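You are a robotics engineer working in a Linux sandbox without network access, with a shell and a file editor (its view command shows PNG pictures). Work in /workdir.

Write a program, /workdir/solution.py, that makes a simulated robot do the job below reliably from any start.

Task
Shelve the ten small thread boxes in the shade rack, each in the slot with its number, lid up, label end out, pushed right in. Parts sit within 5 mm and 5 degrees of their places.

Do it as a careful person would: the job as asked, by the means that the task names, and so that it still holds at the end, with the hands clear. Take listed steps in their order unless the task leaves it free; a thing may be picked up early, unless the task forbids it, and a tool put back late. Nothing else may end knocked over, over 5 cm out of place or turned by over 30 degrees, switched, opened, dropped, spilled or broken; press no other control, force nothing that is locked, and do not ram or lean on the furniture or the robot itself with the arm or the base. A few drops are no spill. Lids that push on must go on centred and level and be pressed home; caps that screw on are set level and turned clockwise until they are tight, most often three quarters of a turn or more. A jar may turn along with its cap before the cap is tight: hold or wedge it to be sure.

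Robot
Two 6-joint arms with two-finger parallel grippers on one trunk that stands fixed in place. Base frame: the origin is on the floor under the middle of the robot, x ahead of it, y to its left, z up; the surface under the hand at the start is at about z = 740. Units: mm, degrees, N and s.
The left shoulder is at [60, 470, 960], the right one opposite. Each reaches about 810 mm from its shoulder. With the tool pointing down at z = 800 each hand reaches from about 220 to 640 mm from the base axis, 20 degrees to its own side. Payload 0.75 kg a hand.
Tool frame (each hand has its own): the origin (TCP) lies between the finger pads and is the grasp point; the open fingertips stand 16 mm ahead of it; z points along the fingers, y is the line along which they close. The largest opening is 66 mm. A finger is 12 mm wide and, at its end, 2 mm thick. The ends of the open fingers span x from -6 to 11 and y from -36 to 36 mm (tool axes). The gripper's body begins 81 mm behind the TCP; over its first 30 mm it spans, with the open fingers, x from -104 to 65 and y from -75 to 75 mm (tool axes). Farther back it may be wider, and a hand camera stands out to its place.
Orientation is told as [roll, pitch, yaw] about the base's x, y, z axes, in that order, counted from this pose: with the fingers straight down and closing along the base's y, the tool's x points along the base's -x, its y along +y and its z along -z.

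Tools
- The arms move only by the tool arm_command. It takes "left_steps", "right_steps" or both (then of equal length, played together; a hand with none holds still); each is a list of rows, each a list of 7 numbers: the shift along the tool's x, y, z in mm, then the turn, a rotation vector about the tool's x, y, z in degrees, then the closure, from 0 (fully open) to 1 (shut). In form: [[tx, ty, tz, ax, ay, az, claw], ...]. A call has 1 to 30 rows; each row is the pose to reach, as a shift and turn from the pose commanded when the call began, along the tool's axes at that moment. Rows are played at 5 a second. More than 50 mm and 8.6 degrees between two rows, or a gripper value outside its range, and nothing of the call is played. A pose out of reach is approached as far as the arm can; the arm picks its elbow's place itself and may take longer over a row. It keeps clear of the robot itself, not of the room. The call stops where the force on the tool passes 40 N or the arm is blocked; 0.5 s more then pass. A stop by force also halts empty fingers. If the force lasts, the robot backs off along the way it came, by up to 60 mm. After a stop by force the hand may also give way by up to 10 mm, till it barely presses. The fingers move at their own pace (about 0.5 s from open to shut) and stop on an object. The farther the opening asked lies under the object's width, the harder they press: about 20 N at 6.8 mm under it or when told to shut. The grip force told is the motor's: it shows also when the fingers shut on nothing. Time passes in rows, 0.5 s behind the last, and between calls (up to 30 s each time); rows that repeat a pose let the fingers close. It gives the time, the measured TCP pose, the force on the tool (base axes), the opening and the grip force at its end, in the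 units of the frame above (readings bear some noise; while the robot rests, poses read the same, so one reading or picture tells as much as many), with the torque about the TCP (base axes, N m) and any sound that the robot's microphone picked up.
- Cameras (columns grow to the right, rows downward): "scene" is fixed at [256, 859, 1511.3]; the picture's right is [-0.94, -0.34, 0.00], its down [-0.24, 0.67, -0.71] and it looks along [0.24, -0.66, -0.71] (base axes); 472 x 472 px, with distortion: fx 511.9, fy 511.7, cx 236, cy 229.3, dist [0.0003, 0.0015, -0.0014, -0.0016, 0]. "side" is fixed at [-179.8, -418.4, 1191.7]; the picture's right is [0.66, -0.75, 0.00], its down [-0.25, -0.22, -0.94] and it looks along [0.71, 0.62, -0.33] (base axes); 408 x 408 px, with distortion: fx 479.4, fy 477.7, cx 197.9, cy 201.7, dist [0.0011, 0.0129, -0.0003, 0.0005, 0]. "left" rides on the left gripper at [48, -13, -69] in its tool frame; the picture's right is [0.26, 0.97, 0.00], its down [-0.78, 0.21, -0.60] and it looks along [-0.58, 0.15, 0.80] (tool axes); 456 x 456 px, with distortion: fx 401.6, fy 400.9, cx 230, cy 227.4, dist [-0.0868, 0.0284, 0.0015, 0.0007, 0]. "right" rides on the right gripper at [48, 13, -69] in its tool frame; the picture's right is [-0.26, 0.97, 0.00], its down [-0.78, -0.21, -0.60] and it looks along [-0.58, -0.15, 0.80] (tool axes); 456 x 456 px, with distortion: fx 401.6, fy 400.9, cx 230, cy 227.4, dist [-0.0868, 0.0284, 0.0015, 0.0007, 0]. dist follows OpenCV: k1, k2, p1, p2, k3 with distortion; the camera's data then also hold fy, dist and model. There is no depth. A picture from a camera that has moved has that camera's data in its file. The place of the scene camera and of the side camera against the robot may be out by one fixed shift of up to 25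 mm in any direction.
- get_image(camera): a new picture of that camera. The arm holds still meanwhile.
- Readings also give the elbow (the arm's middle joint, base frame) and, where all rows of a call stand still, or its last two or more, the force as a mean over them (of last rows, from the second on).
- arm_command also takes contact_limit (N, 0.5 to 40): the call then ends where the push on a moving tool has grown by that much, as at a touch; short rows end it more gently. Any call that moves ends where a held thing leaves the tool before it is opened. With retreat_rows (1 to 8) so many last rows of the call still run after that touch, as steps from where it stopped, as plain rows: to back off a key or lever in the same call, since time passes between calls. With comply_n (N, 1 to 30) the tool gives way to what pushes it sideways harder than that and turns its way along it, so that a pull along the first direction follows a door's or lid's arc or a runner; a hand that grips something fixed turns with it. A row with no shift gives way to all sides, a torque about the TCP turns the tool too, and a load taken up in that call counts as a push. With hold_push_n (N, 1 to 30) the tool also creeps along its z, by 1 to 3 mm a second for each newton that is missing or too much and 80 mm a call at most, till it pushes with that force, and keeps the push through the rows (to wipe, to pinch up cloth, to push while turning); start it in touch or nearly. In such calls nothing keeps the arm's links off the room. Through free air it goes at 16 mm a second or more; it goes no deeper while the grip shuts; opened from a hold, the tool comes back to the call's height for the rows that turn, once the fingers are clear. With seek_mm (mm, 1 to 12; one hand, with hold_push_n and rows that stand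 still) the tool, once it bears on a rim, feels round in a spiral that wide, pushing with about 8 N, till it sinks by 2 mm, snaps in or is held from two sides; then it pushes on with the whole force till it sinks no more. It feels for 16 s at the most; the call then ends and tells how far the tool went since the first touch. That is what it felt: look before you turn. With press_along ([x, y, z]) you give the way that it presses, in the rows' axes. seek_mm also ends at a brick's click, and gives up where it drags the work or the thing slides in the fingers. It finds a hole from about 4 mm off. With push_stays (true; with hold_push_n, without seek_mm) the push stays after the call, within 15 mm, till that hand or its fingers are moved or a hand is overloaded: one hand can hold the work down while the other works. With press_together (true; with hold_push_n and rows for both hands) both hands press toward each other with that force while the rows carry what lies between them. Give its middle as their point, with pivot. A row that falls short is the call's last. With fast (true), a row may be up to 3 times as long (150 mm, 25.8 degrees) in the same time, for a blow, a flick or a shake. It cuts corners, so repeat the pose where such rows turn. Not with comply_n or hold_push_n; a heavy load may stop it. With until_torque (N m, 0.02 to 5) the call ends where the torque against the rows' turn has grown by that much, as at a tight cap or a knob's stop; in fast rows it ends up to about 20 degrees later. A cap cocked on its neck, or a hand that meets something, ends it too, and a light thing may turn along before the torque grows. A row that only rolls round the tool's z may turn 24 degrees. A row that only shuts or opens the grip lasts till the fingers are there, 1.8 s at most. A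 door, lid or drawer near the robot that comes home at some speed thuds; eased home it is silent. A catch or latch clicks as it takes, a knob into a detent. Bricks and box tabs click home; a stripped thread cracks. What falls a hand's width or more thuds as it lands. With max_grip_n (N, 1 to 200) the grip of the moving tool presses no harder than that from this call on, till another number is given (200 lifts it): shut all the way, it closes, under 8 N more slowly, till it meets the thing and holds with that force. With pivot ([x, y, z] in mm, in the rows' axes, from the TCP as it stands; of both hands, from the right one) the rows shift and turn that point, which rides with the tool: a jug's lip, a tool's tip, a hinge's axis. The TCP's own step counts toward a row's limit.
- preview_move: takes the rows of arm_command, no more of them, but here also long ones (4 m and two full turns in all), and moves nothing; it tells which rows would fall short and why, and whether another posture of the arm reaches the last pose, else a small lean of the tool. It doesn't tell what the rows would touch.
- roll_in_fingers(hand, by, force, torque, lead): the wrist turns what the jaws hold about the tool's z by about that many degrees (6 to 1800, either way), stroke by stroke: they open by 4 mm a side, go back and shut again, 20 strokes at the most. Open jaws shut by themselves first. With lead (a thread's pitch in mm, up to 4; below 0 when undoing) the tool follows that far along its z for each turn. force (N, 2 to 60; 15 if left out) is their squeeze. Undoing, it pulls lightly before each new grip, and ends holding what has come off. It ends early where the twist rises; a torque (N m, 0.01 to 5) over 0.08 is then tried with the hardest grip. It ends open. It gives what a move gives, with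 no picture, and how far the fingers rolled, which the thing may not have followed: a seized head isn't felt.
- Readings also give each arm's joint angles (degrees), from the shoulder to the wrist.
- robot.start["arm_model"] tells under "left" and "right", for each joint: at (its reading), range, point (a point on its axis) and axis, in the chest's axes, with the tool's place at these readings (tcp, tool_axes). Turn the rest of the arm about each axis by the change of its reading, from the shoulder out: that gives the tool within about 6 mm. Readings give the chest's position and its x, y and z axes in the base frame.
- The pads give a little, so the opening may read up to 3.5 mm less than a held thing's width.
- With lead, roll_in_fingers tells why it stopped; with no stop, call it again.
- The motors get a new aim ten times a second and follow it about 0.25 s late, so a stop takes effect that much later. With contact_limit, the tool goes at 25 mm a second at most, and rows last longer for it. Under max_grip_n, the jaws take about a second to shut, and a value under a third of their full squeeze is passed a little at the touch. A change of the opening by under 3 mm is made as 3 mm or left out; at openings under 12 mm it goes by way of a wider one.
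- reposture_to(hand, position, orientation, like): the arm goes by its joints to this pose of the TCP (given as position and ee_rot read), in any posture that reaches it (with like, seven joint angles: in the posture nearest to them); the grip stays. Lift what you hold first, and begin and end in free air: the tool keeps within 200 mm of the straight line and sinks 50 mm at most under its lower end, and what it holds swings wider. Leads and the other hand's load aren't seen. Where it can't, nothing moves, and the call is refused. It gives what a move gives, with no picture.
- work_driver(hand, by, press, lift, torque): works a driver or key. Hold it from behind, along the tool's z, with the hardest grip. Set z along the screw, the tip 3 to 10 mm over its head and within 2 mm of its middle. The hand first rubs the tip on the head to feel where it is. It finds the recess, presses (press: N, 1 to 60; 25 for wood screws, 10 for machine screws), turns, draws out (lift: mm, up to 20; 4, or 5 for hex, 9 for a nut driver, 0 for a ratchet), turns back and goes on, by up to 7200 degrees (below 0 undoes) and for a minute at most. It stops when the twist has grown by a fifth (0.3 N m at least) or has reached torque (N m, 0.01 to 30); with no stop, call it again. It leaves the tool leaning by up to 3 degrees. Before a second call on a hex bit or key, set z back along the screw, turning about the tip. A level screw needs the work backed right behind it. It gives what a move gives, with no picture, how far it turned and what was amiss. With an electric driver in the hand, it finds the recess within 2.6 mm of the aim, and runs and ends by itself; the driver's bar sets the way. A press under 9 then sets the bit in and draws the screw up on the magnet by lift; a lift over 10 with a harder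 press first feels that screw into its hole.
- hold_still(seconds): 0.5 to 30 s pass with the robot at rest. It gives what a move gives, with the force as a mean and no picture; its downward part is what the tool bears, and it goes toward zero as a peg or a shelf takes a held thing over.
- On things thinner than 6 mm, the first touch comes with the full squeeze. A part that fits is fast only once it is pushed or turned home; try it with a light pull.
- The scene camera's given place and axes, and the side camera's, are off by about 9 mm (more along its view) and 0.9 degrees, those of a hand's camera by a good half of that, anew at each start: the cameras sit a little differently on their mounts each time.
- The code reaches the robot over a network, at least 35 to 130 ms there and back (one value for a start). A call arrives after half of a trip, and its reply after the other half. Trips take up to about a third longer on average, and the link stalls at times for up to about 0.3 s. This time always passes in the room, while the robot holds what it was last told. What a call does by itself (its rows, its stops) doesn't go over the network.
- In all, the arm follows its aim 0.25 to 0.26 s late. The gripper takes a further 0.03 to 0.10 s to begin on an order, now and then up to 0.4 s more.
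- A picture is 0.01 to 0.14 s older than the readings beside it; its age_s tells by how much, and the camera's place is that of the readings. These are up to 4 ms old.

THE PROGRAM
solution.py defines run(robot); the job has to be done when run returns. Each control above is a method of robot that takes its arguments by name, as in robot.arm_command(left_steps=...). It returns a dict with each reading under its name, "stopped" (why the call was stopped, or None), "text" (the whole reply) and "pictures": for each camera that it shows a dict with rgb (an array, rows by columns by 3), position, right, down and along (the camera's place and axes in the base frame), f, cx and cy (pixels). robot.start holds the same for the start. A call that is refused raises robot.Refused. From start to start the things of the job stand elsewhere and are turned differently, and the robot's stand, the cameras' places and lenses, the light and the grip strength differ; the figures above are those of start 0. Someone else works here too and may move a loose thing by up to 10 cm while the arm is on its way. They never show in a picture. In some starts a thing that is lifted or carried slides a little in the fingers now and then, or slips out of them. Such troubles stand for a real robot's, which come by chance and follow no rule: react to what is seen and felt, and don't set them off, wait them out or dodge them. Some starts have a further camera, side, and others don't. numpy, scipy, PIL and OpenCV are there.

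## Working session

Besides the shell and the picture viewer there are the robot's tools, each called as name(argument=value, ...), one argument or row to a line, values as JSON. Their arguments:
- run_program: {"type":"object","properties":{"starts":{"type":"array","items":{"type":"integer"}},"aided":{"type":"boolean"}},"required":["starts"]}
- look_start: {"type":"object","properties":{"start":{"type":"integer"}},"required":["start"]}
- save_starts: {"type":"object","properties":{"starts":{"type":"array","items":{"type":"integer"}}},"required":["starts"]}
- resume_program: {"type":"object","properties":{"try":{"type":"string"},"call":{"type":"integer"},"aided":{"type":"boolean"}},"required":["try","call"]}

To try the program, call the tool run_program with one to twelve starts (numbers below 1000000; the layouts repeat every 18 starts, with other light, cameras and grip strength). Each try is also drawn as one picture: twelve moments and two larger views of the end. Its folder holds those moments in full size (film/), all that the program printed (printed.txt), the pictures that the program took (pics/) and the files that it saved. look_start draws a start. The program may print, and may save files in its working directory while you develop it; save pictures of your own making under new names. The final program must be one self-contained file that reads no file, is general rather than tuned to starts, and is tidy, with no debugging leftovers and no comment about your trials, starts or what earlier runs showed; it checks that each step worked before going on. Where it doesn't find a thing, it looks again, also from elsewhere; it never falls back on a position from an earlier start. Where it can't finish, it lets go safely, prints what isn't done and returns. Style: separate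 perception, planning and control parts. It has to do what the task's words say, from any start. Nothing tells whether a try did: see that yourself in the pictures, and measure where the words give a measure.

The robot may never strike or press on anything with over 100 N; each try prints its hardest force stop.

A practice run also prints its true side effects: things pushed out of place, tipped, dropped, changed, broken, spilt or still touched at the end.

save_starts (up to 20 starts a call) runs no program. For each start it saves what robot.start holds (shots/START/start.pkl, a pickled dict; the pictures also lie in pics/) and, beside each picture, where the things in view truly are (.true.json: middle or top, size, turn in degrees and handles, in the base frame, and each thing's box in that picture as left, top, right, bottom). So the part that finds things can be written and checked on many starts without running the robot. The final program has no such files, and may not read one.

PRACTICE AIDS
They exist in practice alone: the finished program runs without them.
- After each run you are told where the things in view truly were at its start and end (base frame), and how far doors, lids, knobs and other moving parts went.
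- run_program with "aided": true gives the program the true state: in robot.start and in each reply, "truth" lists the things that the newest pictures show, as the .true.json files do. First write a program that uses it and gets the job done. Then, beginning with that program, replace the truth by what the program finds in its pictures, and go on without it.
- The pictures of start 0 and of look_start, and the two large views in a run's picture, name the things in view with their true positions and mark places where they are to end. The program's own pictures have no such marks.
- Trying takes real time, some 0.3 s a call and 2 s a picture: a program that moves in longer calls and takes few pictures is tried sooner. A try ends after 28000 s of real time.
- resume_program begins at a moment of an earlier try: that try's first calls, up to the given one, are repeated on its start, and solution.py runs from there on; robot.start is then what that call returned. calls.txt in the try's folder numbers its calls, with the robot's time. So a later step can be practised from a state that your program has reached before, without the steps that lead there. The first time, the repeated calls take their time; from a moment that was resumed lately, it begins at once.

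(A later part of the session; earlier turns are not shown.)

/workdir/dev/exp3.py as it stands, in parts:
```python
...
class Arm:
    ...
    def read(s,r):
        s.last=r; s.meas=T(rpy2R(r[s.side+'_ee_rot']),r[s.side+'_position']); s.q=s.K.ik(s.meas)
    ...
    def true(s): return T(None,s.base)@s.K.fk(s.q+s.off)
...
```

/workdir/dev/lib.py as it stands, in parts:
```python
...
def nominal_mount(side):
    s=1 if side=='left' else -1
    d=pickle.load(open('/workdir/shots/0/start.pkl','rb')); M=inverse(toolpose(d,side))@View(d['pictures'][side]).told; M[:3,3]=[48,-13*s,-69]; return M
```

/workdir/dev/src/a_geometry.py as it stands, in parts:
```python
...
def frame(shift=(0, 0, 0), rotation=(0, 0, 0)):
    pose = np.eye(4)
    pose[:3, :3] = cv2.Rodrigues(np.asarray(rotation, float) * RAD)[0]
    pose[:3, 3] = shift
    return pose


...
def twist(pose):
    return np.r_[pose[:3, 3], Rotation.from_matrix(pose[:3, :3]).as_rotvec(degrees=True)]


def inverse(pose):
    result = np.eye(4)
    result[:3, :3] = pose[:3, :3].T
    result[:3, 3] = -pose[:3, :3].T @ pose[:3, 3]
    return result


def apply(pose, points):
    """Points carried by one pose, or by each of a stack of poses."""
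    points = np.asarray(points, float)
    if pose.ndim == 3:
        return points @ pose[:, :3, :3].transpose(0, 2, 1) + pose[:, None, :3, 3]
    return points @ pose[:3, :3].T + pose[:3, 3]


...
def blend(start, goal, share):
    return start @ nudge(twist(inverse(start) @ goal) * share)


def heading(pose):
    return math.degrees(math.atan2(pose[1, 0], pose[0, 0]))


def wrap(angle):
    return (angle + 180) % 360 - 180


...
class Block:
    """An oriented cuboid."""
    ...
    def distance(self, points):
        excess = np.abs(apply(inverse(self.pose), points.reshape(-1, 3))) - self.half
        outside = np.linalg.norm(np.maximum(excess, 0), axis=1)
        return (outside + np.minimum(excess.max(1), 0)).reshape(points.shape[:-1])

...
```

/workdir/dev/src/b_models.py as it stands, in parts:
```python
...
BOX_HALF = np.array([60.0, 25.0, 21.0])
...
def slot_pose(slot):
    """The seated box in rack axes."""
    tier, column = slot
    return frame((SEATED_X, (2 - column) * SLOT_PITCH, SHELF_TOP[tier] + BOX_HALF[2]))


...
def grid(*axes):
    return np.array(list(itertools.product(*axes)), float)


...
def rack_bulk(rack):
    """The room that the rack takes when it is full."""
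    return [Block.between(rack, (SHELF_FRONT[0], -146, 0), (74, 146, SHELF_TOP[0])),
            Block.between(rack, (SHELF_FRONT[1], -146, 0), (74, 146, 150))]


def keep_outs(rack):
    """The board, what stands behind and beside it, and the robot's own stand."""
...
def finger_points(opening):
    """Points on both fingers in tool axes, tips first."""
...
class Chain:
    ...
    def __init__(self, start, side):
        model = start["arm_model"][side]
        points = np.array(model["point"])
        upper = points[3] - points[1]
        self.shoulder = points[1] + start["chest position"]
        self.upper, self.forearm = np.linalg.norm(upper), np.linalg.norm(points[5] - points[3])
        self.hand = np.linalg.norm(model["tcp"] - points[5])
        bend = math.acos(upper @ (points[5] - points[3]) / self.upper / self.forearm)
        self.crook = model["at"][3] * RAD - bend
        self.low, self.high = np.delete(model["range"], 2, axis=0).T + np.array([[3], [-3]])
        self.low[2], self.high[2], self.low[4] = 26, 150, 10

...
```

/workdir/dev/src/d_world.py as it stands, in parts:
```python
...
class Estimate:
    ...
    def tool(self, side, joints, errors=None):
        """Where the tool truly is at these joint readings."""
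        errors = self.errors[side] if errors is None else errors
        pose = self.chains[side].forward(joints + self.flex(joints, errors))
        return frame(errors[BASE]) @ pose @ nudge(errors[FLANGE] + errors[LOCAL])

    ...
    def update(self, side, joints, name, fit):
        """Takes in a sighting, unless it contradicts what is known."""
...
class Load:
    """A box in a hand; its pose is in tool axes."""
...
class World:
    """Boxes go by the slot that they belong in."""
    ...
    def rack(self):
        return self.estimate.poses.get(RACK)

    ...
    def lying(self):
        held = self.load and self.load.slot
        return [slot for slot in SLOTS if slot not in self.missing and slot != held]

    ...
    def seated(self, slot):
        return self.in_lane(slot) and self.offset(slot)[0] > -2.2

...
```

```bash
cd /workdir; cat > dev/src/e_planning.py <<'E'
# ======================================================================================
# Planning: poses and paths from the world state; nothing here moves the robot
# ======================================================================================

NARROW_OPENING, RELEASE_OPENING, PUSH_OPENING = 58.0, 61.0, 28.0
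CARRY_LIFT = 64.0
FINGERTIP = np.array([-0.7, 0.0, 16.0])


def tool_pose(place, tilt=0.0, roll=0.0, yaw=0.0):
    """The tool pointing down, then leaning so that it points ahead."""
    return frame(place, Z * yaw) @ frame(rotation=X * roll) @ frame(rotation=-Y * tilt) @ DOWN


def raised(poses, height):
    return frame(Z * height) @ poses


def hover_pose(grasp):
    """Above a grasp, both in box axes, and as far back as the camera needs to see the lid."""
    ahead = -np.sign(grasp[0, 0]) * X
    tilt = math.asin(grasp[:3, 2] @ ahead)
    eye_back, eye_up = 48 * math.cos(tilt) + 69 * math.sin(tilt), 69 * math.cos(tilt) - 48 * math.sin(tilt)
    hover = grasp.copy()
    hover[:3, 3] = ahead * (eye_back - 25 - (eye_up + 55) * math.tan(min(tilt + 22 * RAD, 1.0))) + 76 * Z
    return hover


# Grasps across the box: place along it, height, lean of the tool, and which end the tool faces.
GRASP_TABLE = grid((-42, -34, -26, -14, 0, 14, 28, 40), (8, 16), range(-36, 43, 6), (0, 180))
GRASPS = np.array([frame(rotation=Z * yaw) @ tool_pose((along, 0, up), tilt) for along, up, tilt, yaw in GRASP_TABLE])
HOVERS = np.array([hover_pose(grasp) for grasp in GRASPS])
STAGES = np.array([frame((x, y, BOX_HALF[2]), Z * yaw)
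                   for x, y, yaw in grid((-245, -215, -185, -155), range(-330, 331, 30), range(-180, 180, 20))])


def hand_points(opening):
    return np.vstack([finger_points(opening), HAND_POINTS])


def clearance(poses, points, blocks):
    """The least distance between the points, at each pose, and the blocks."""
    cloud = apply(poses, points)
    middle = cloud.mean(1)
    radius = np.linalg.norm(points - points.mean(0), axis=1).max()
    least = np.full(len(poses), 60.0)
    for block in blocks:
        near = block.distance(middle) < radius + 60
        if near.any():
            least[near] = np.minimum(least[near], block.distance(cloud[near]).min(1))
    return least


def shortfall(value, wanted):
    return np.maximum(wanted - value, 0)


@dataclass
class Job:
    """One box to be picked up; without a stage it goes straight into its slot."""
    cost: float
    slot: tuple
    side: str
    grasp: int
    opening: float
    stage: np.ndarray = None


class Planner:
    def __init__(self, world):
        self.world, self.estimate = world, world.estimate
        self.setbacks = {slot: np.zeros(len(GRASPS)) for slot in SLOTS}

    def fixed(self):
        return keep_outs(self.world.rack) + rack_bulk(self.world.rack)

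    def nearest_side(self, point):
        return min(SIDES, key=lambda side: np.linalg.norm(self.estimate.chains[side].shoulder - point))

    @property
    def shelver(self):
        return self.nearest_side(self.world.rack[:3, 3])

    def park_pose(self, side):
        return tool_pose(self.estimate.chains[side].shoulder + (240, 0, 110))

    # ---- Looking

    def viewpoint(self, side, now, target, distance, tilt=-12.0, yaw=None, through=(2, 0, 22)):
        """A free pose from which the camera sees the target between the fingers, or None."""
        eye = self.estimate.mounts[side][:3, 3]
        aim = eye + distance * (through - eye) / np.linalg.norm(through - eye)
        table = grid(tilt + np.arange(-16, 33, 8), heading(self.world.rack) + np.arange(-165, 181, 15))
        poses = np.array([tool_pose(target, lean, yaw=turn) @ frame(-aim) for lean, turn in table])
        margin = self.estimate.margin(side, poses)
        wanted = heading(now @ DOWN) if yaw is None else heading(self.world.rack) + yaw
        cost = np.abs(table[:, 0] - tilt) + 0.3 * np.abs(wrap(table[:, 1] - wanted)) + shortfall(margin, 8)
        room = clearance(poses, hand_points(FULL_OPENING), self.fixed() + self.world.blocks())
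        cost[(margin < 0) | (room < 30)] = np.inf
        return poses[cost.argmin()] if np.isfinite(cost.min()) else None

    # ---- Grasping

    def reach_costs(self, side, boxes, grasps, hovers):
        """What the arm's reach adds to each of these grasps on each of these boxes."""
        tools = boxes[:, None] @ grasps
        poses = np.stack([tools, raised(tools, CARRY_LIFT), boxes[:, None] @ hovers])
        joints = self.estimate.joints(side, poses)
        margin = self.estimate.chains[side].margin(joints).min(0)
        steady = np.ptp(joints, axis=0).max(-1) < 60
        return np.where((margin > 0) & steady, shortfall(margin, 8), np.inf)

    def grasp_costs(self, side, slot, box, grasps, hovers):
        """Cost and best opening of each grasp, by reach and by the room round the box."""
        costs = np.tile(self.reach_costs(side, box[None], grasps, hovers), (2, 1))
        usable = np.isfinite(costs[0])
        tools, others, fixed = box @ grasps[usable], self.world.blocks(slot), self.fixed()
        body = np.minimum(clearance(tools, HAND_POINTS, fixed + others + [Block(box, BOX_HALF)]),
                          clearance(box @ hovers[usable], hand_points(FULL_OPENING), fixed + others))
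        for cost, opening in zip(costs, (FULL_OPENING, NARROW_OPENING)):
            fingers = finger_points(opening)
            tips = clearance(tools, fingers[:TIP_COUNT], others)
            firm = np.min([body - 4, tips + 1.5, clearance(tools, fingers, fixed)], axis=0)
            flanks = clearance(tools, fingers, others)
            penalty = 2 * shortfall(firm, 7) + 1.5 * shortfall(flanks, 5) + 4 * shortfall(flanks, 0)
            cost[usable] += np.where(firm > 2.5, penalty + (FULL_OPENING - opening) / 2, np.inf)
        return costs.min(0), np.where(costs[0] <= costs[1], FULL_OPENING, NARROW_OPENING)

    # ---- Shelving

    def lane(self, slot, nose, lift=0.0):
        """The box level and in line with its slot, by the depth of its nose and its height over the shelf."""
        return self.world.rack @ slot_pose(slot) @ frame((nose - BOX_HALF[0] - SEATED_X, 0, lift))

    def entry(self, slot):
        return self.lane(slot, SHELF_FRONT[slot[0]] - 16, (30, 18)[slot[0]])

    def release_depth(self, slot, grasp):
        """How deep the nose can go with this grasp, or None if the box would not rest on the shelf there."""
        points = apply(grasp, hand_points(RELEASE_OPENING))
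        low = points[points[:, 2] + slot_pose(slot)[2, 3] < 158]
        middle = min(SHELF_FRONT[1] - 6 - low[:, 0].max(), -25)
        return middle + BOX_HALF[0] if middle > SHELF_FRONT[slot[0]] + 9 else None

    def back_off(self, grasp):
        """How far the hand must draw back to be behind the box's label end."""
        return apply(grasp, FINGERTIP)[0] + BOX_HALF[0] + 16

    def shelving_cost(self, slot, grasp, blocks):
        nose = self.release_depth(slot, grasp)
        if nose is None:
            return np.inf
        boxes = np.array([self.entry(slot), self.lane(slot, SHELF_FRONT[slot[0]], 2), self.lane(slot, nose)])
        tools = np.array([*boxes, self.lane(slot, nose - self.back_off(grasp))]) @ grasp
        joints = self.estimate.joints(self.shelver, tools)
        margin = self.estimate.chains[self.shelver].margin(joints).min()
        if margin < 0 or np.ptp(joints, axis=0).max() > 60:
            return np.inf
        room = min(clearance(tools, hand_points(RELEASE_OPENING), blocks + keep_outs(self.world.rack)).min(),
                   clearance(boxes, BOX_POINTS, blocks).min())
        return np.inf if room < 5 else shortfall(margin, 8) + shortfall(room, 15)

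    def loose_blocks(self, without):
        return [Block(self.world.pose(slot), BOX_HALF) for slot in self.world.lying()
                if slot != without and not self.world.seated(slot)]

    def shelving_costs(self, slot, blocks):
        along, up, tilt, yaw = GRASP_TABLE.T
        costs = 0.4 * np.abs(along - (-26, -34)[slot[0]]) + 0.8 * (up - 8) + 0.25 * np.abs(tilt - 14)
        costs[(yaw != 0) | (tilt < 0) | (along > -20)] = np.inf
        for index in np.flatnonzero(np.isfinite(costs)):
            costs[index] += self.shelving_cost(slot, GRASPS[index], blocks)
        return costs

    def push_pose(self, slot, depth, lean):
        """The fingertips at this depth in line with the slot."""
        return self.world.rack @ tool_pose((depth, *slot_pose(slot)[1:3, 3]), *lean) @ frame(-FINGERTIP)

    def push_lean(self, slot, start):
        """Tilt and roll with which the fingertips can push the box home from this depth, or None."""
        home, options = SEATED_X - BOX_HALF[0], []
        for lean in grid(range(28, 53, 4), range(-30, 31, 10)):
            tools = np.array([self.push_pose(slot, depth, lean) for depth in np.linspace(start, home + 2, 4)])
            joints = self.estimate.joints(self.shelver, tools)
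            margin = self.estimate.chains[self.shelver].margin(joints).min()
            if margin > 0 and np.ptp(joints, axis=0).max() < 60:
                points = hand_points(PUSH_OPENING)
                room = min(clearance(tools, points[points[:, 2] < -10], self.fixed()).min() + 3,
                           clearance(tools, points, self.loose_blocks(slot)).min())
                if room > 4:
                    cost = 0.3 * abs(lean[0] - 36) + 0.2 * abs(lean[1]) + shortfall(margin, 10) + shortfall(room, 8)
                    options.append((cost, tuple(lean)))
        return min(options)[1] if options else None

    # ---- Choosing the next job

    def direct_job(self, slot, box, shelving):
        chosen = np.flatnonzero(np.isfinite(shelving))
        if not len(chosen):
            return Job(np.inf, slot, self.shelver, 0, 0)
        costs, openings = self.grasp_costs(self.shelver, slot, box, GRASPS[chosen], HOVERS[chosen])
        costs += shelving[chosen] + self.setbacks[slot][chosen]
        return Job(costs.min(), slot, self.shelver, chosen[costs.argmin()], openings[costs.argmin()])

    def stage_costs(self, slot, shelving, origin):
        """Places on the board where the box may be set down, and how well they serve for shelving it."""
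        stages = self.world.rack @ STAGES
        corners = apply(STAGES, BOX_POINTS)
        room = clearance(stages, BOX_POINTS, self.world.blocks(slot) + rack_bulk(self.world.rack))
        costs = 0.4 * shortfall(room, 55) + 0.02 * np.linalg.norm(stages[:, :3, 3] - origin[:3, 3], axis=1)
        costs += 0.02 * np.abs(wrap(np.degrees(np.arctan2(stages[:, 1, 0], stages[:, 0, 0])) - heading(origin)))
        costs += 0.3 * shortfall(corners[..., 0].min(1), -265)
        costs[(room < 22) | (corners[..., 0].min(1) < -290) | (np.abs(corners[..., 1]).max(1) > 375)] = np.inf
        chosen = np.flatnonzero(np.isfinite(shelving))
        onward = self.reach_costs(self.shelver, stages, GRASPS[chosen], HOVERS[chosen]) + shelving[chosen]
        onward = onward.min(1, initial=np.inf)
        return stages, costs, onward

    def best_stage(self, side, slot, origin, grasps, hovers, grasp_costs):
        """Cost, grasp and place for setting a box down so that it is nearer to being shelved."""
        shelving = self.shelving_costs(slot, [])
        stages, costs, onward = self.stage_costs(slot, shelving, origin)
        if not np.isfinite(self.shelving_costs(slot, self.loose_blocks(slot))).any():
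            costs += 60 * (np.abs(STAGES[:, 1, 3]) < 230)
        away = np.linalg.norm(stages[:, :3, 3] - self.estimate.chains[self.shelver].shoulder, axis=1)
        onward = np.minimum(onward, 60 + away / 10)
        rough = costs + onward + (self.reach_costs(side, stages, grasps, hovers) + grasp_costs).min(1)
        best = np.inf, 0, None
        for index in np.argsort(rough)[:10]:
            if rough[index] < best[0]:
                placing = self.grasp_costs(side, slot, stages[index], grasps, hovers)[0] + grasp_costs
                cost = costs[index] + placing.min()
                cost += min(self.direct_job(slot, stages[index], shelving).cost, 60 + away[index] / 10)
                if cost < best[0]:
                    best = cost, placing.argmin(), stages[index]
        return best

    def relay_job(self, slot, side):
        box = self.world.pose(slot)
        along, up, tilt, _ = GRASP_TABLE.T
        costs, openings = self.grasp_costs(side, slot, box, GRASPS, HOVERS)
        costs += 0.2 * np.abs(along + 8) + 0.8 * (up - 8) + 0.25 * np.abs(tilt - 6) + self.setbacks[slot]
        chosen = np.array([index for index in np.argsort(costs)[:70] if np.isfinite(costs[index])])
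        if not len(chosen):
            return Job(np.inf, slot, side, 0, 0)
        cost, index, stage = self.best_stage(side, slot, box, GRASPS[chosen], HOVERS[chosen], costs[chosen])
        return Job(cost + 15, slot, side, chosen[index], openings[chosen[index]], stage)

    def next_job(self, slots):
        """The cheapest job; boxes in front of the rack go first, as they are in the others' way."""
        def rank(job):
            return job.cost + 0.02 * abs(apply(inverse(self.world.rack), self.world.pose(job.slot)[:3, 3])[1])

        jobs = [self.direct_job(slot, self.world.pose(slot), self.shelving_costs(slot, self.loose_blocks(slot)))
                for slot in slots]
        if min(job.cost for job in jobs) > 25:
            jobs += [self.relay_job(slot, side) for slot in slots for side in SIDES]
        best = min(jobs, key=rank)
        return best if np.isfinite(best.cost) else None

    def note_setback(self, job):
        """Makes grasps like one that failed dearer, so that another is tried."""
        unlike = np.abs(GRASP_TABLE - GRASP_TABLE[job.grasp]) / (12, 12, 10, 1)
        self.setbacks[job.slot] += 8 * np.exp(-np.square(unlike).sum(1))

    # ---- Paths

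    def line(self, side, poses):
        """Joint readings along straight lines through the poses."""
        path = [blend(a, b, share) for a, b in zip(poses, poses[1:]) for share in np.linspace(0, 1, 9)]
        return self.estimate.joints(side, np.array(path))

    def route(self, side, start, goal, load=None):
        """Joint readings along a free path that is as low as it can be and keeps a held box level, or None."""
        points = hand_points(FULL_OPENING)
        blocks = self.world.blocks() + (self.fixed() if self.world.rack is not None else [])
        if load is not None:
            points = np.vstack([points, apply(load, BOX_POINTS)])
        ends = clearance(np.array([start, goal]), points, blocks)
        chain = self.estimate.chains[side]
        least_margin = min(0, self.estimate.margin(side, np.array([start, goal])).min()) - 3
        for wanted, rise in itertools.product((18, 8), (0, 30, 60, 100, 150, 210)):
            for poses in self.sweeps(side, start, goal, max(start[2, 3], goal[2, 3]) + rise):
                joints = self.estimate.joints(side, poses)
                if chain.margin(joints).min() < least_margin or np.abs(np.diff(joints, axis=0)).max() > 25:
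                    continue
                away = np.linalg.norm(poses[:, None, :3, 3] - poses[[0, -1], :3, 3], axis=2)
                if (clearance(poses, points, blocks) > np.minimum(wanted, (ends - 2 + 0.1 * away).min(1))).all():
                    return joints
        return None

    def sweeps(self, side, start, goal, top):
        """Ways up, across at one height and down: straight, bowed toward the robot, and by the joints."""
        first, last = raised(start, top - start[2, 3]), raised(goal, top - goal[2, 3])
        up = [blend(start, first, share) for share in np.linspace(0, 1, 4, endpoint=False)]
        down = [blend(last, goal, share) for share in np.linspace(0.25, 1, 4)]
        shares = np.linspace(0, 1, 31)
        spin = wrap(heading(last[:, 1:]) - heading(first[:, 1:]))
        for turn, bow, lever in itertools.product((spin, spin - math.copysign(360, spin)), (None, 0, 90), (0, -200)):
            a, c = apply(first, Z * lever), apply(last, Z * lever)
            b = (a + c) / 2 if bow is None else np.r_[min(a[0], c[0]) - bow, max(a, c, key=lambda end: end[0])[1:]]
            unturned = frame(rotation=-Z * turn) @ last
            across = [frame(rotation=Z * turn * share) @ blend(first, unturned, share) for share in shares]
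            for pose, share in zip(across, shares):
                pose[:3, 3] = (1 - share) ** 2 * a + 2 * share * (1 - share) * b + share ** 2 * c - pose[:3, 2] * lever
            yield np.array(up + across + down)
        a, c = self.estimate.joints(side, np.array([first, last]))
        if np.isfinite([a, c]).all():
            yield np.array(up + [self.estimate.tool(side, a + (c - a) * share) for share in shares] + down)


E
cat > dev/layouts.py <<'E'
import sys; sys.path.insert(0,'/workdir/dev')
import lib; from lib import *
NOM={(1,0):(-194,-267),(0,3):(-189,-349),(1,2):(-34,-205),(0,1):(-34,-290),(1,4):(-200,-100),(1,3):(-210,130),(0,2):(-194,267),(1,1):(-189,349),(0,0):(-34,205),(0,4):(-34,290)}
def layout(s):
    T={}
    for f in glob.glob(f'/workdir/shots/{s}/pics/*.true.json'):
        for x in json.load(open(f))['things']: T[(x['name'],tuple(x['centre']))]=x
    r=[x['centre'] for x in T.values() if x['name']=='shade rack'] or [[x['centre'][0],x['centre'][1]] for x in T.values() if x['name']=='shade rack board'] or [[584,190]]
    r=np.array(r[0][:2]); B=[x for x in T.values() if x['name'][:5]=='small']
    C=np.array([[np.linalg.norm(np.array(b['centre'][:2])-r-n)**2 for b in B] for n in NOM.values()]); i,j=linear_sum_assignment(C)
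    return frame((*r,746)),{k:frame(B[b]['centre'],Z*(B[b]['yaw']+90)) for k,b in zip(NOM,j)}
def mock(s):
    d=pickle.load(open(f'/workdir/shots/{s}/start.pkl','rb')); W=World(d); r,B=layout(s); W.estimate.poses.update(B); W.estimate.poses[RACK]=r; W.missing=set(); W.rack_sure=True
    for k in SIDES: W.estimate.mounts[k]=nominal_mount(k)
    return W
E
cat > dev/t9.py <<'E'
import sys; sys.path.insert(0,'dev')
from layouts import *
import time
for s in map(int,sys.argv[1:]):
    W=mock(s); P=Planner(W); t=time.time(); o=[]; at={k:P.park_pose(k) for k in SIDES}
    def go(side,g,load=None):
        r=P.route(side,at[side],g,load); at[side]=g
        if r is None: o.append('NOROUTE'); return
        z=max(W.estimate.tool(side,q)[2,3] for q in r[::4])
        if load is not None and z>max(g[2,3],850)+15: o.append('high%d'%z)
    for it in range(30):
        todo=[k for k in SLOTS if not W.seated(k)]
        if not todo: break
        j=P.next_job(todo)
        if j is None: o.append('STUCK %s'%[(k,twist(W.pose(k))[[0,1,5]].round()) for k in todo]); break
        u=GRASP_TABLE[j.grasp]; o.append('%s%d%d%s:%.0f(%d,%d,%d%s)'%(j.side[0],*j.slot,'' if j.stage is None else 'R',j.cost,*u[:3],'n' if j.opening<60 else ''))
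        other=SIDES[j.side=='left']; go(other,P.park_pose(other))
        b=W.pose(j.slot); G=GRASPS[j.grasp]; go(j.side,b@HOVERS[j.grasp]); at[j.side]=raised(b@G,CARRY_LIFT); W.load=Load(j.side,j.slot,inverse(G))
        if j.stage is None:
            go(j.side,P.entry(j.slot)@G,inverse(G)); W.load=None; W.estimate.poses[j.slot]=W.rack@slot_pose(j.slot)
            l=P.push_lean(j.slot,P.release_depth(j.slot,G)-136)
            if l is None: o.append('NOPUSH'); l=(36,0)
            elif l!=(36,0): o[-1]+='p%d/%d'%l
            at[j.side]=raised(P.push_pose(j.slot,-95,l),25)
        else:
            go(j.side,raised(j.stage@G,CARRY_LIFT),inverse(G)); W.load=None; W.estimate.poses[j.slot]=j.stage; at[j.side]=j.stage@HOVERS[j.grasp]
    print(s,W.rack[:2,3],'%.0fs'%(time.time()-t),*o,flush=True)
E
export OMP_NUM_THREADS=1; (python dev/t9.py 0 1 2 3 4 5 6 7 8 > v/o1.txt 2>&1 & python dev/t9.py 9 10 11 12 13 14 15 16 17 > v/o2.txt 2>&1; wait); cat v/o1.txt v/o2.txt
```

```text
0 [584. 190.] 10s l13:0(-34,8,12) l14:2(-34,8,12) l10:1(-34,8,18) l02:2(-26,8,6) l11:7(-34,16,12) l12:14(-34,8,42) l04:21(-26,16,0) r03R:20(-14,8,6) l03:0(-26,8,12) NOROUTE NOROUTE l00R:27(-34,8,18) l00:0(-26,8,12)p36/10 STUCK [((0, 1), array([ 569., -120.,  -41.]))]
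1 [584. 290.] 10s l14:0(-34,8,12) l13:0(-34,8,12) l12:1(-34,8,18) l10:0(-34,8,12)p36/10 l02:1(-26,8,12)p36/10 l04:3(-26,8,12) l00:4(-34,8,18)p36/20 l11:10(-34,16,6)p32/0 r03R:19(-14,8,6) l03:0(-26,8,12) NOROUTE NOROUTE l01:16(-26,8,42)p36/10
2 [584. 190.] 13s l13:0(-34,8,12) l14:0(-34,8,12) l04:0(-26,8,12) l10:8(-34,8,24) l02:10(-26,8,0n) l11:10(-34,16,0) l12:14(-34,8,42) r01R:21(-14,8,6) NOROUTE l01:0(-26,8,12) NOROUTE NOROUTE r03R:21(-14,8,6) l03:0(-26,8,12) NOROUTE NOROUTE l00R:27(-34,8,18) l00:0(-26,8,12)p36/10
3 [634. 240.] 13s l13:0(-34,8,12) l14:0(-34,8,12) l02:0(-26,8,12) l10:1(-34,8,18)p32/0 l11:7(-34,16,12) l12:19(-42,8,42n) l04R:20(-14,8,6) l04:0(-26,8,12) r03R:20(-14,8,6) l03:0(-26,8,12) NOROUTE NOROUTE l00R:27(-34,8,18) l00:0(-26,8,12)p36/10 STUCK [((0, 1), array([566., -71., -69.]))]
4 [584. 290.] 13s l14:0(-34,8,12) l13:4(-34,8,0) l10:0(-34,8,12)p36/10 l02:1(-26,8,12)p36/10 l11:15(-34,16,12n)p32/0 l04:24(-26,16,0n) r03R:19(-14,8,6) l03:0(-26,8,12) NOROUTE NOROUTE l00R:27(-34,8,18) l00:0(-26,8,12)p36/20 r01R:62(-42,16,30n) NOROUTE l01:0(-26,8,12) NOROUTEp36/10 STUCK [((1, 2), array([529.,  69., -93.]))]
5 [534. 240.] 18s l12:1(-34,8,18) NOROUTE l13:4(-34,8,0) l02:2(-26,8,6) l10:8(-34,8,18)p32/0 l11:8(-34,16,6) l14R:17(-14,8,6) l14:0(-34,8,12) l04:0(-26,8,12) r03R:20(-14,8,6) l03:0(-26,8,12) NOROUTE r01R:21(-14,8,6) NOROUTE l01:0(-26,8,12) NOROUTE NOROUTEp40/0 l00R:27(-42,8,12) l00:0(-26,8,12)p36/10
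6 [584. 240.] 13s l13:0(-34,8,12) l14:2(-34,8,6) l10:0(-34,8,12)p32/0 l04:0(-26,8,12) l02:2(-26,8,6) l12:4(-34,8,24) l11:7(-34,16,12) r03R:19(-14,8,6) l03:0(-26,8,12) NOROUTE l00R:27(-42,8,12) l00:0(-26,8,12)p36/10 r01R:25(-14,8,30) l01:0(-26,8,12) NOROUTEp36/10
7 [584. 190.] 13s l13:2(-34,8,6) l14:4(-34,8,24) l04:0(-26,8,12) l02:2(-26,8,6) l10:9(-34,8,24) l11:7(-34,16,12) l12:14(-34,8,42) r01R:22(-14,8,12) NOROUTE l01:0(-26,8,12) NOROUTE NOROUTE r03R:20(-14,8,6) l03:0(-26,8,12) NOROUTE l00R:27(-34,8,18) l00:0(-26,8,12)p36/10
8 [534. 140.] 22s l13:0(-34,8,12) l14:4(-34,8,12) l02:4(-26,8,0) l04:6(-26,8,12n) l11:10(-34,16,0) r10R:20(-14,8,6) l10:0(-34,8,12) r03R:21(-14,8,6) l03:0(-26,8,12) NOROUTE r01R:23(-14,8,6) NOROUTE l01:0(-26,8,12) NOROUTE NOROUTE r12R:27(-34,8,18) NOROUTE l12:0(-34,8,12) NOROUTE l00R:27(-34,8,18) l00:0(-26,8,12)
9 [584. 290.] 8s l14:0(-34,8,12) l12:1(-34,8,18) l10:4(-42,8,18)p36/10 l04:5(-34,8,18) l00:1(-26,8,18)p36/20 l03:5(-26,8,24) l11:7(-34,16,12)p32/0 l01:10(-26,8,42)p36/10 l02:16(-26,8,6n)p36/10 l13R:20(-14,8,0) l13:0(-34,8,12)
10 [584. 240.] 12s l14:0(-34,8,12) l10:0(-34,8,12)p32/0 l04:0(-26,8,12) l02:2(-26,8,6) l11:7(-34,16,12) l12:11(-42,8,24) l13R:18(-14,8,6) l13:0(-34,8,12) l00:7(-42,8,18)p36/10 l01:9(-26,8,42)p36/10 r03R:19(-14,8,6) NOROUTE l03:0(-26,8,12) NOROUTE NOROUTE
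11 [584. 190.] 17s l14:0(-34,8,12) l02:6(-26,8,6) l10:9(-34,8,24) l11:7(-34,16,12) l12:14(-34,8,42) l04:21(-26,16,0) l13R:18(-14,8,6) l13:0(-34,8,12) r03R:20(-14,8,6) l03:0(-26,8,12) NOROUTE NOROUTE r01R:22(-14,8,6) NOROUTE l01:0(-26,8,12) NOROUTE NOROUTE l00R:27(-34,8,18) l00:0(-26,8,12)p36/10
12 [584. 140.] 31s l13:0(-34,8,12) l14:2(-34,8,24) l02:2(-26,8,6) l00R:19(-14,8,6) l00:0(-26,8,12) r10R:20(-14,8,6) l10:0(-34,8,12) NOROUTE NOROUTE r03R:21(-14,8,6) l03:0(-26,8,12) NOROUTE NOROUTE r01R:22(-14,8,6) NOROUTE l01:0(-26,8,12) NOROUTE NOROUTE l04R:24(-14,8,6) l04:4(-26,8,24) r12R:27(-34,8,18) NOROUTE l12:0(-34,8,12) NOROUTE NOROUTE l11R:35(0,16,6n) l11:0(-34,8,12)
13 [584. 240.] 12s l13:0(-34,8,12) l14:0(-34,8,12) l10:0(-34,8,12)p32/0 l02:2(-26,8,6) l12:4(-34,8,24) l11:7(-34,16,12) l04:18(-26,16,0) r03R:19(-14,8,6) l03:0(-26,8,12) NOROUTE l00R:27(-42,8,12) l00:0(-26,8,12)p36/10 r01R:25(-14,8,30) l01:0(-26,8,12) NOROUTEp36/10
14 [584. 190.] 21s l14:0(-34,8,12) NOROUTE l04:0(-26,8,12) l10:9(-34,8,24) l11:7(-34,16,12) l13R:18(-14,8,6) l13:0(-34,8,12) l02:2(-26,8,6) r01R:22(-14,8,12) NOROUTE l01:0(-26,8,12) NOROUTE r03R:21(-14,8,6) l03:0(-26,8,12) NOROUTE l00R:27(-34,8,18) l00:0(-26,8,12)p36/10 r12R:49(-42,8,42n) NOROUTE high989 l12:0(-34,8,12) NOROUTE
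15 [534. 240.] 12s l14:0(-34,8,12) l12:1(-34,8,18) l10:0(-34,8,12)p32/0 l04:0(-26,8,12) l13:4(-34,8,0) l02:4(-26,8,0) l11:8(-34,16,6) r03R:19(-14,8,6) l03:0(-26,8,12) NOROUTE r01R:21(-14,8,12) NOROUTE l01:0(-26,8,12) NOROUTEp40/0 l00R:27(-42,8,12) l00:0(-26,8,12)p36/10
16 [534. 240.] 13s l14:0(-34,8,12) l13:2(-34,8,6) l12:1(-34,8,18) l10:0(-34,8,12)p32/0 l04:0(-26,8,12) l11:8(-34,16,6) r03R:19(-14,8,6) l03:0(-26,8,12) NOROUTE r01R:20(-14,8,6) NOROUTE l01:0(-26,8,12) NOROUTEp40/0 l00R:28(-42,8,12) l00:0(-26,8,12)p36/10 STUCK [((0, 2), array([261., 470.,  89.]))]
17 [584. 190.] 14s l14:0(-34,8,12) NOROUTE l13:4(-34,8,0) l02:0(-26,8,12) l04:7(-26,8,0) l11:7(-34,16,12) l10:15(-34,8,24) l12:14(-34,8,42) r03R:20(-14,8,6) l03:0(-26,8,12) NOROUTE NOROUTE r01R:22(-14,8,12) NOROUTE l01:0(-26,8,12) NOROUTE NOROUTE l00R:27(-34,8,18) l00:0(-26,8,12)p36/10
```

```bash
cd /workdir; cat > dev/t10.py <<'E'
import sys; sys.path.insert(0,'dev')
from layouts import *
W=mock(0); P=Planner(W)
for side in SIDES:
    g=P.park_pose(side); print(W.estimate.joints(side,g),clearance(g[None],hand_points(66),P.fixed()))
for s in (0,):
    W=mock(s); P=Planner(W)
    for k in SLOTS:
        if k!=(0,3) and k!=(0,1): W.estimate.poses[k]=W.rack@slot_pose(k)
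    j=P.next_job([(0,3)]); print(twist(j.stage),twist(W.pose((0,3)))); a=j.stage@HOVERS[j.grasp]; b=P.park_pose('right'); W.estimate.poses[(0,3)]=j.stage
    for poses in P.sweeps('right',a,b,b[2,3]):
        q=W.estimate.joints('right',poses); print(W.estimate.chains['right'].margin(q).min(),np.abs(np.diff(q,axis=0)).max(),clearance(poses,hand_points(66),P.fixed()).min(),np.nanmax(q,0))
E
python dev/t10.py
```

```text
[  0.   -22.53 110.65   0.    91.87   0.  ] [60.]
[  0.   -22.53 110.65   0.    91.88   0.  ] [60.]
[369. -80. 767.   0.   0. -80.] [ 395. -159.  767.   -0.   -0. -179.]
-99.0 nan 60.0 [ 55.93  46.76 110.65   0.   123.09 137.13]
-99.0 nan 60.0 [ 55.93  43.66 110.65   0.   113.72 137.13]
-99.0 nan 60.0 [ 57.02  43.66 110.65   0.   116.63 137.13]
-99.0 nan 60.0 [ 56.85  45.02 110.65   0.   120.52 137.13]
-99.0 nan 60.0 [ 60.44  45.62 111.53   0.   121.83 137.13]
-99.0 nan 60.0 [ 60.15  43.66 111.27   0.   117.42 137.13]
-99.0 nan 60.0 [ 55.93  43.66 110.65   2.98 116.8  176.98]
-99.0 nan 60.0 [ 55.93  43.66 110.65   3.06 115.22 178.53]
-99.0 nan 60.0 [ 55.95  43.66 110.65   3.28 119.54 137.13]
-99.0 nan 60.0 [ 56.85  45.   110.65   3.37 122.7  173.82]
-99.0 nan 60.0 [ 57.72  43.66 111.54   3.38 121.34 174.59]
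-99.0 nan 60.0 [ 60.16  43.66 111.27   3.45 119.24 175.94]
```

```bash
cd /workdir; python - <<'E'
s=open('dev/src/e_planning.py').read()
s=s.replace("for poses in self.sweeps(side, start, goal, max(start[2, 3], goal[2, 3]) + rise):","for poses in self.sweeps(side, start, goal, rise):")
s=s.replace('''    def sweeps(self, side, start, goal, top):
        """Ways up, across at one height and down: straight, bowed toward the robot, and by the joints."""
        first, last = raised(start, top - start[2, 3]), raised(goal, top - goal[2, 3])
''','''    def sweeps(self, side, start, goal, rise):
        """Ways up, across and down: straight, bowed toward the robot, and by the joints."""
        top = min(start[2, 3], goal[2, 3]) + rise
        first, last = (raised(pose, shortfall(pose[2, 3], top)) for pose in (start, goal))
''')
s=s.replace('''            unturned =''','''            b[2] = max(a[2], c[2])
            unturned =''')
a=s.index('def hover_pose'); b=s.index('STAGES =')
s=s[:a]+'''def grasp_pose(along, up, tilt, roll, yaw):
    return frame(rotation=Z * yaw) @ tool_pose((along, 0, up), tilt, roll)


def hover_pose(along, up, tilt, roll, yaw):
    """Above a grasp, and as far back as the camera needs to see the lid."""
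    back, _, height = apply(frame(rotation=Y * tilt), (48, 0, 69))
    ahead = back - 25 - (height + 55) * math.tan(min(tilt + 22, 57) * RAD)
    return frame(Z * up, Z * yaw) @ frame(rotation=X * roll) @ tool_pose((ahead, 0, 76 - up), tilt)


# Grasps across the box, in its axes. The box rights itself between the fingers of a rolled tool.
GRASP_TABLE = np.vstack([grid((-42, -34, -26, -14, 0, 14, 28, 40), (8, 16), range(-36, 43, 6), (0,), (0, 180)),
                         grid((-34, -14, 14, 34), (12,), range(-36, 37, 12), (-18, -12, -6, 6, 12, 18), (0, 180))])
GRASPS = np.array([grasp_pose(*row) for row in GRASP_TABLE])
HOLDS = np.array([grasp_pose(*row * (1, 1, 1, 0, 1)) for row in GRASP_TABLE])
HOVERS = np.array([hover_pose(*row) for row in GRASP_TABLE])
HOLD_HOVERS = np.array([hover_pose(*row * (1, 1, 1, 0, 1)) for row in GRASP_TABLE])
'''+s[b:]
s=s.replace('''        along, up, tilt, yaw = GRASP_TABLE.T
''','''        along, up, tilt, roll, yaw = GRASP_TABLE.T
''').replace("costs[(yaw != 0) | (tilt < 0) | (along > -20)]","costs[(roll != 0) | (yaw != 0) | (tilt < 0) | (along > -20)]")
s=s.replace("along, up, tilt, _ = GRASP_TABLE.T","along, up, tilt, roll, _ = GRASP_TABLE.T").replace("0.25 * np.abs(tilt - 6) + self.setbacks[slot]","0.25 * np.abs(tilt - 6) + 1.2 * np.abs(roll)\n        costs += self.setbacks[slot]")
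s=s.replace("self.best_stage(side, slot, box, GRASPS[chosen], HOVERS[chosen], costs[chosen])","self.best_stage(side, slot, box, HOLDS[chosen], HOLD_HOVERS[chosen], costs[chosen])")
s=s.replace("/ (12, 12, 10, 1)","/ (12, 12, 10, 10, 1)")
s=s.replace('''            firm = np.min([body - 4, tips + 1.5, clearance(tools, fingers, fixed)], axis=0)
''','''            firm = np.min([body - 4, tips + 1.5, clearance(tools, fingers, fixed)], axis=0)
            fits = clearance(tools, fingers, [Block(box, BOX_HALF)]) > 2
''').replace("np.where(firm > 2.5, penalty","np.where(fits & (firm > 2.5), penalty")
open('dev/src/e_planning.py','w').write(s)
s=open('dev/src/b_models.py').read()
s=s.replace("self.low[2], self.high[2], self.low[4] = 26, 150, 10","self.low[2], self.high[2], self.low[4] = 26, 162, 10")
open('dev/src/b_models.py','w').write(s)
s=open('dev/t9.py').read()
s=s.replace("(%d,%d,%d%s)'","(%d,%d,%d,%d%s)'").replace("*u[:3]","*u[:4]").replace("W.load=Load(j.side","G=HOLDS[j.grasp]; W.load=Load(j.side").replace("at[j.side]=j.stage@HOVERS","at[j.side]=j.stage@HOLD_HOVERS")
s=s.replace("    print(s,W.rack","    o=[x for x in o if x[0] not in 'lr' or float(x.split(':')[1].split('(')[0])>22 or x[-1].isalpha()]; print(s,it,W.rack")
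open('dev/t9.py','w').write(s)
E
export OMP_NUM_THREADS=1; (python dev/t9.py 0 1 2 3 4 5 6 7 8 > v/o1.txt 2>&1 & python dev/t9.py 9 10 11 12 13 14 15 16 17 > v/o2.txt 2>&1; wait); cat v/o1.txt v/o2.txt
```

```text
0 13 [584. 190.] 12s l00R:27(-34,8,18,0) r01R:36(-14,12,12,6)
1 11 [584. 290.] 10s
2 13 [584. 190.] 12s l00R:27(-34,8,18,0)
3 14 [634. 240.] 14s l00R:27(-34,8,18,0) r01R:44(-14,12,12,-12)
4 14 [584. 290.] 17s l04:24(-26,16,0,0n) l00R:27(-34,8,18,0) l12R:48(14,12,0,12) r01R:39(-26,8,42,0)
5 14 [534. 240.] 19s l00R:27(-42,8,12,0)
6 13 [584. 240.] 14s l00R:27(-42,8,12,0) r01R:25(-14,8,30,0)
7 13 [584. 190.] 13s l00R:27(-34,8,18,0)
8 15 [534. 140.] 24s r01R:23(-14,8,6,0) r12R:27(-34,8,18,0) l00R:27(-34,8,18,0)
9 11 [584. 290.] 8s
10 12 [584. 240.] 13s
11 14 [584. 190.] 16s l00R:27(-34,8,18,0)
12 17 [584. 140.] 32s l04R:24(-14,8,6,0) r12R:27(-34,8,18,0) l11R:33(-14,12,0,6n)
13 13 [584. 240.] 13s l00R:27(-42,8,12,0) r01R:25(-14,8,30,0)
14 15 [584. 190.] 20s l00R:27(-34,8,18,0) r12R:49(-42,8,42,0n) high989
15 13 [534. 240.] 14s l00R:27(-42,8,12,0)
16 14 [534. 240.] 17s l00R:28(-42,8,12,0) l02R:30(-14,12,0,6)
17 13 [584. 190.] 12s l00R:27(-34,8,18,0)
```

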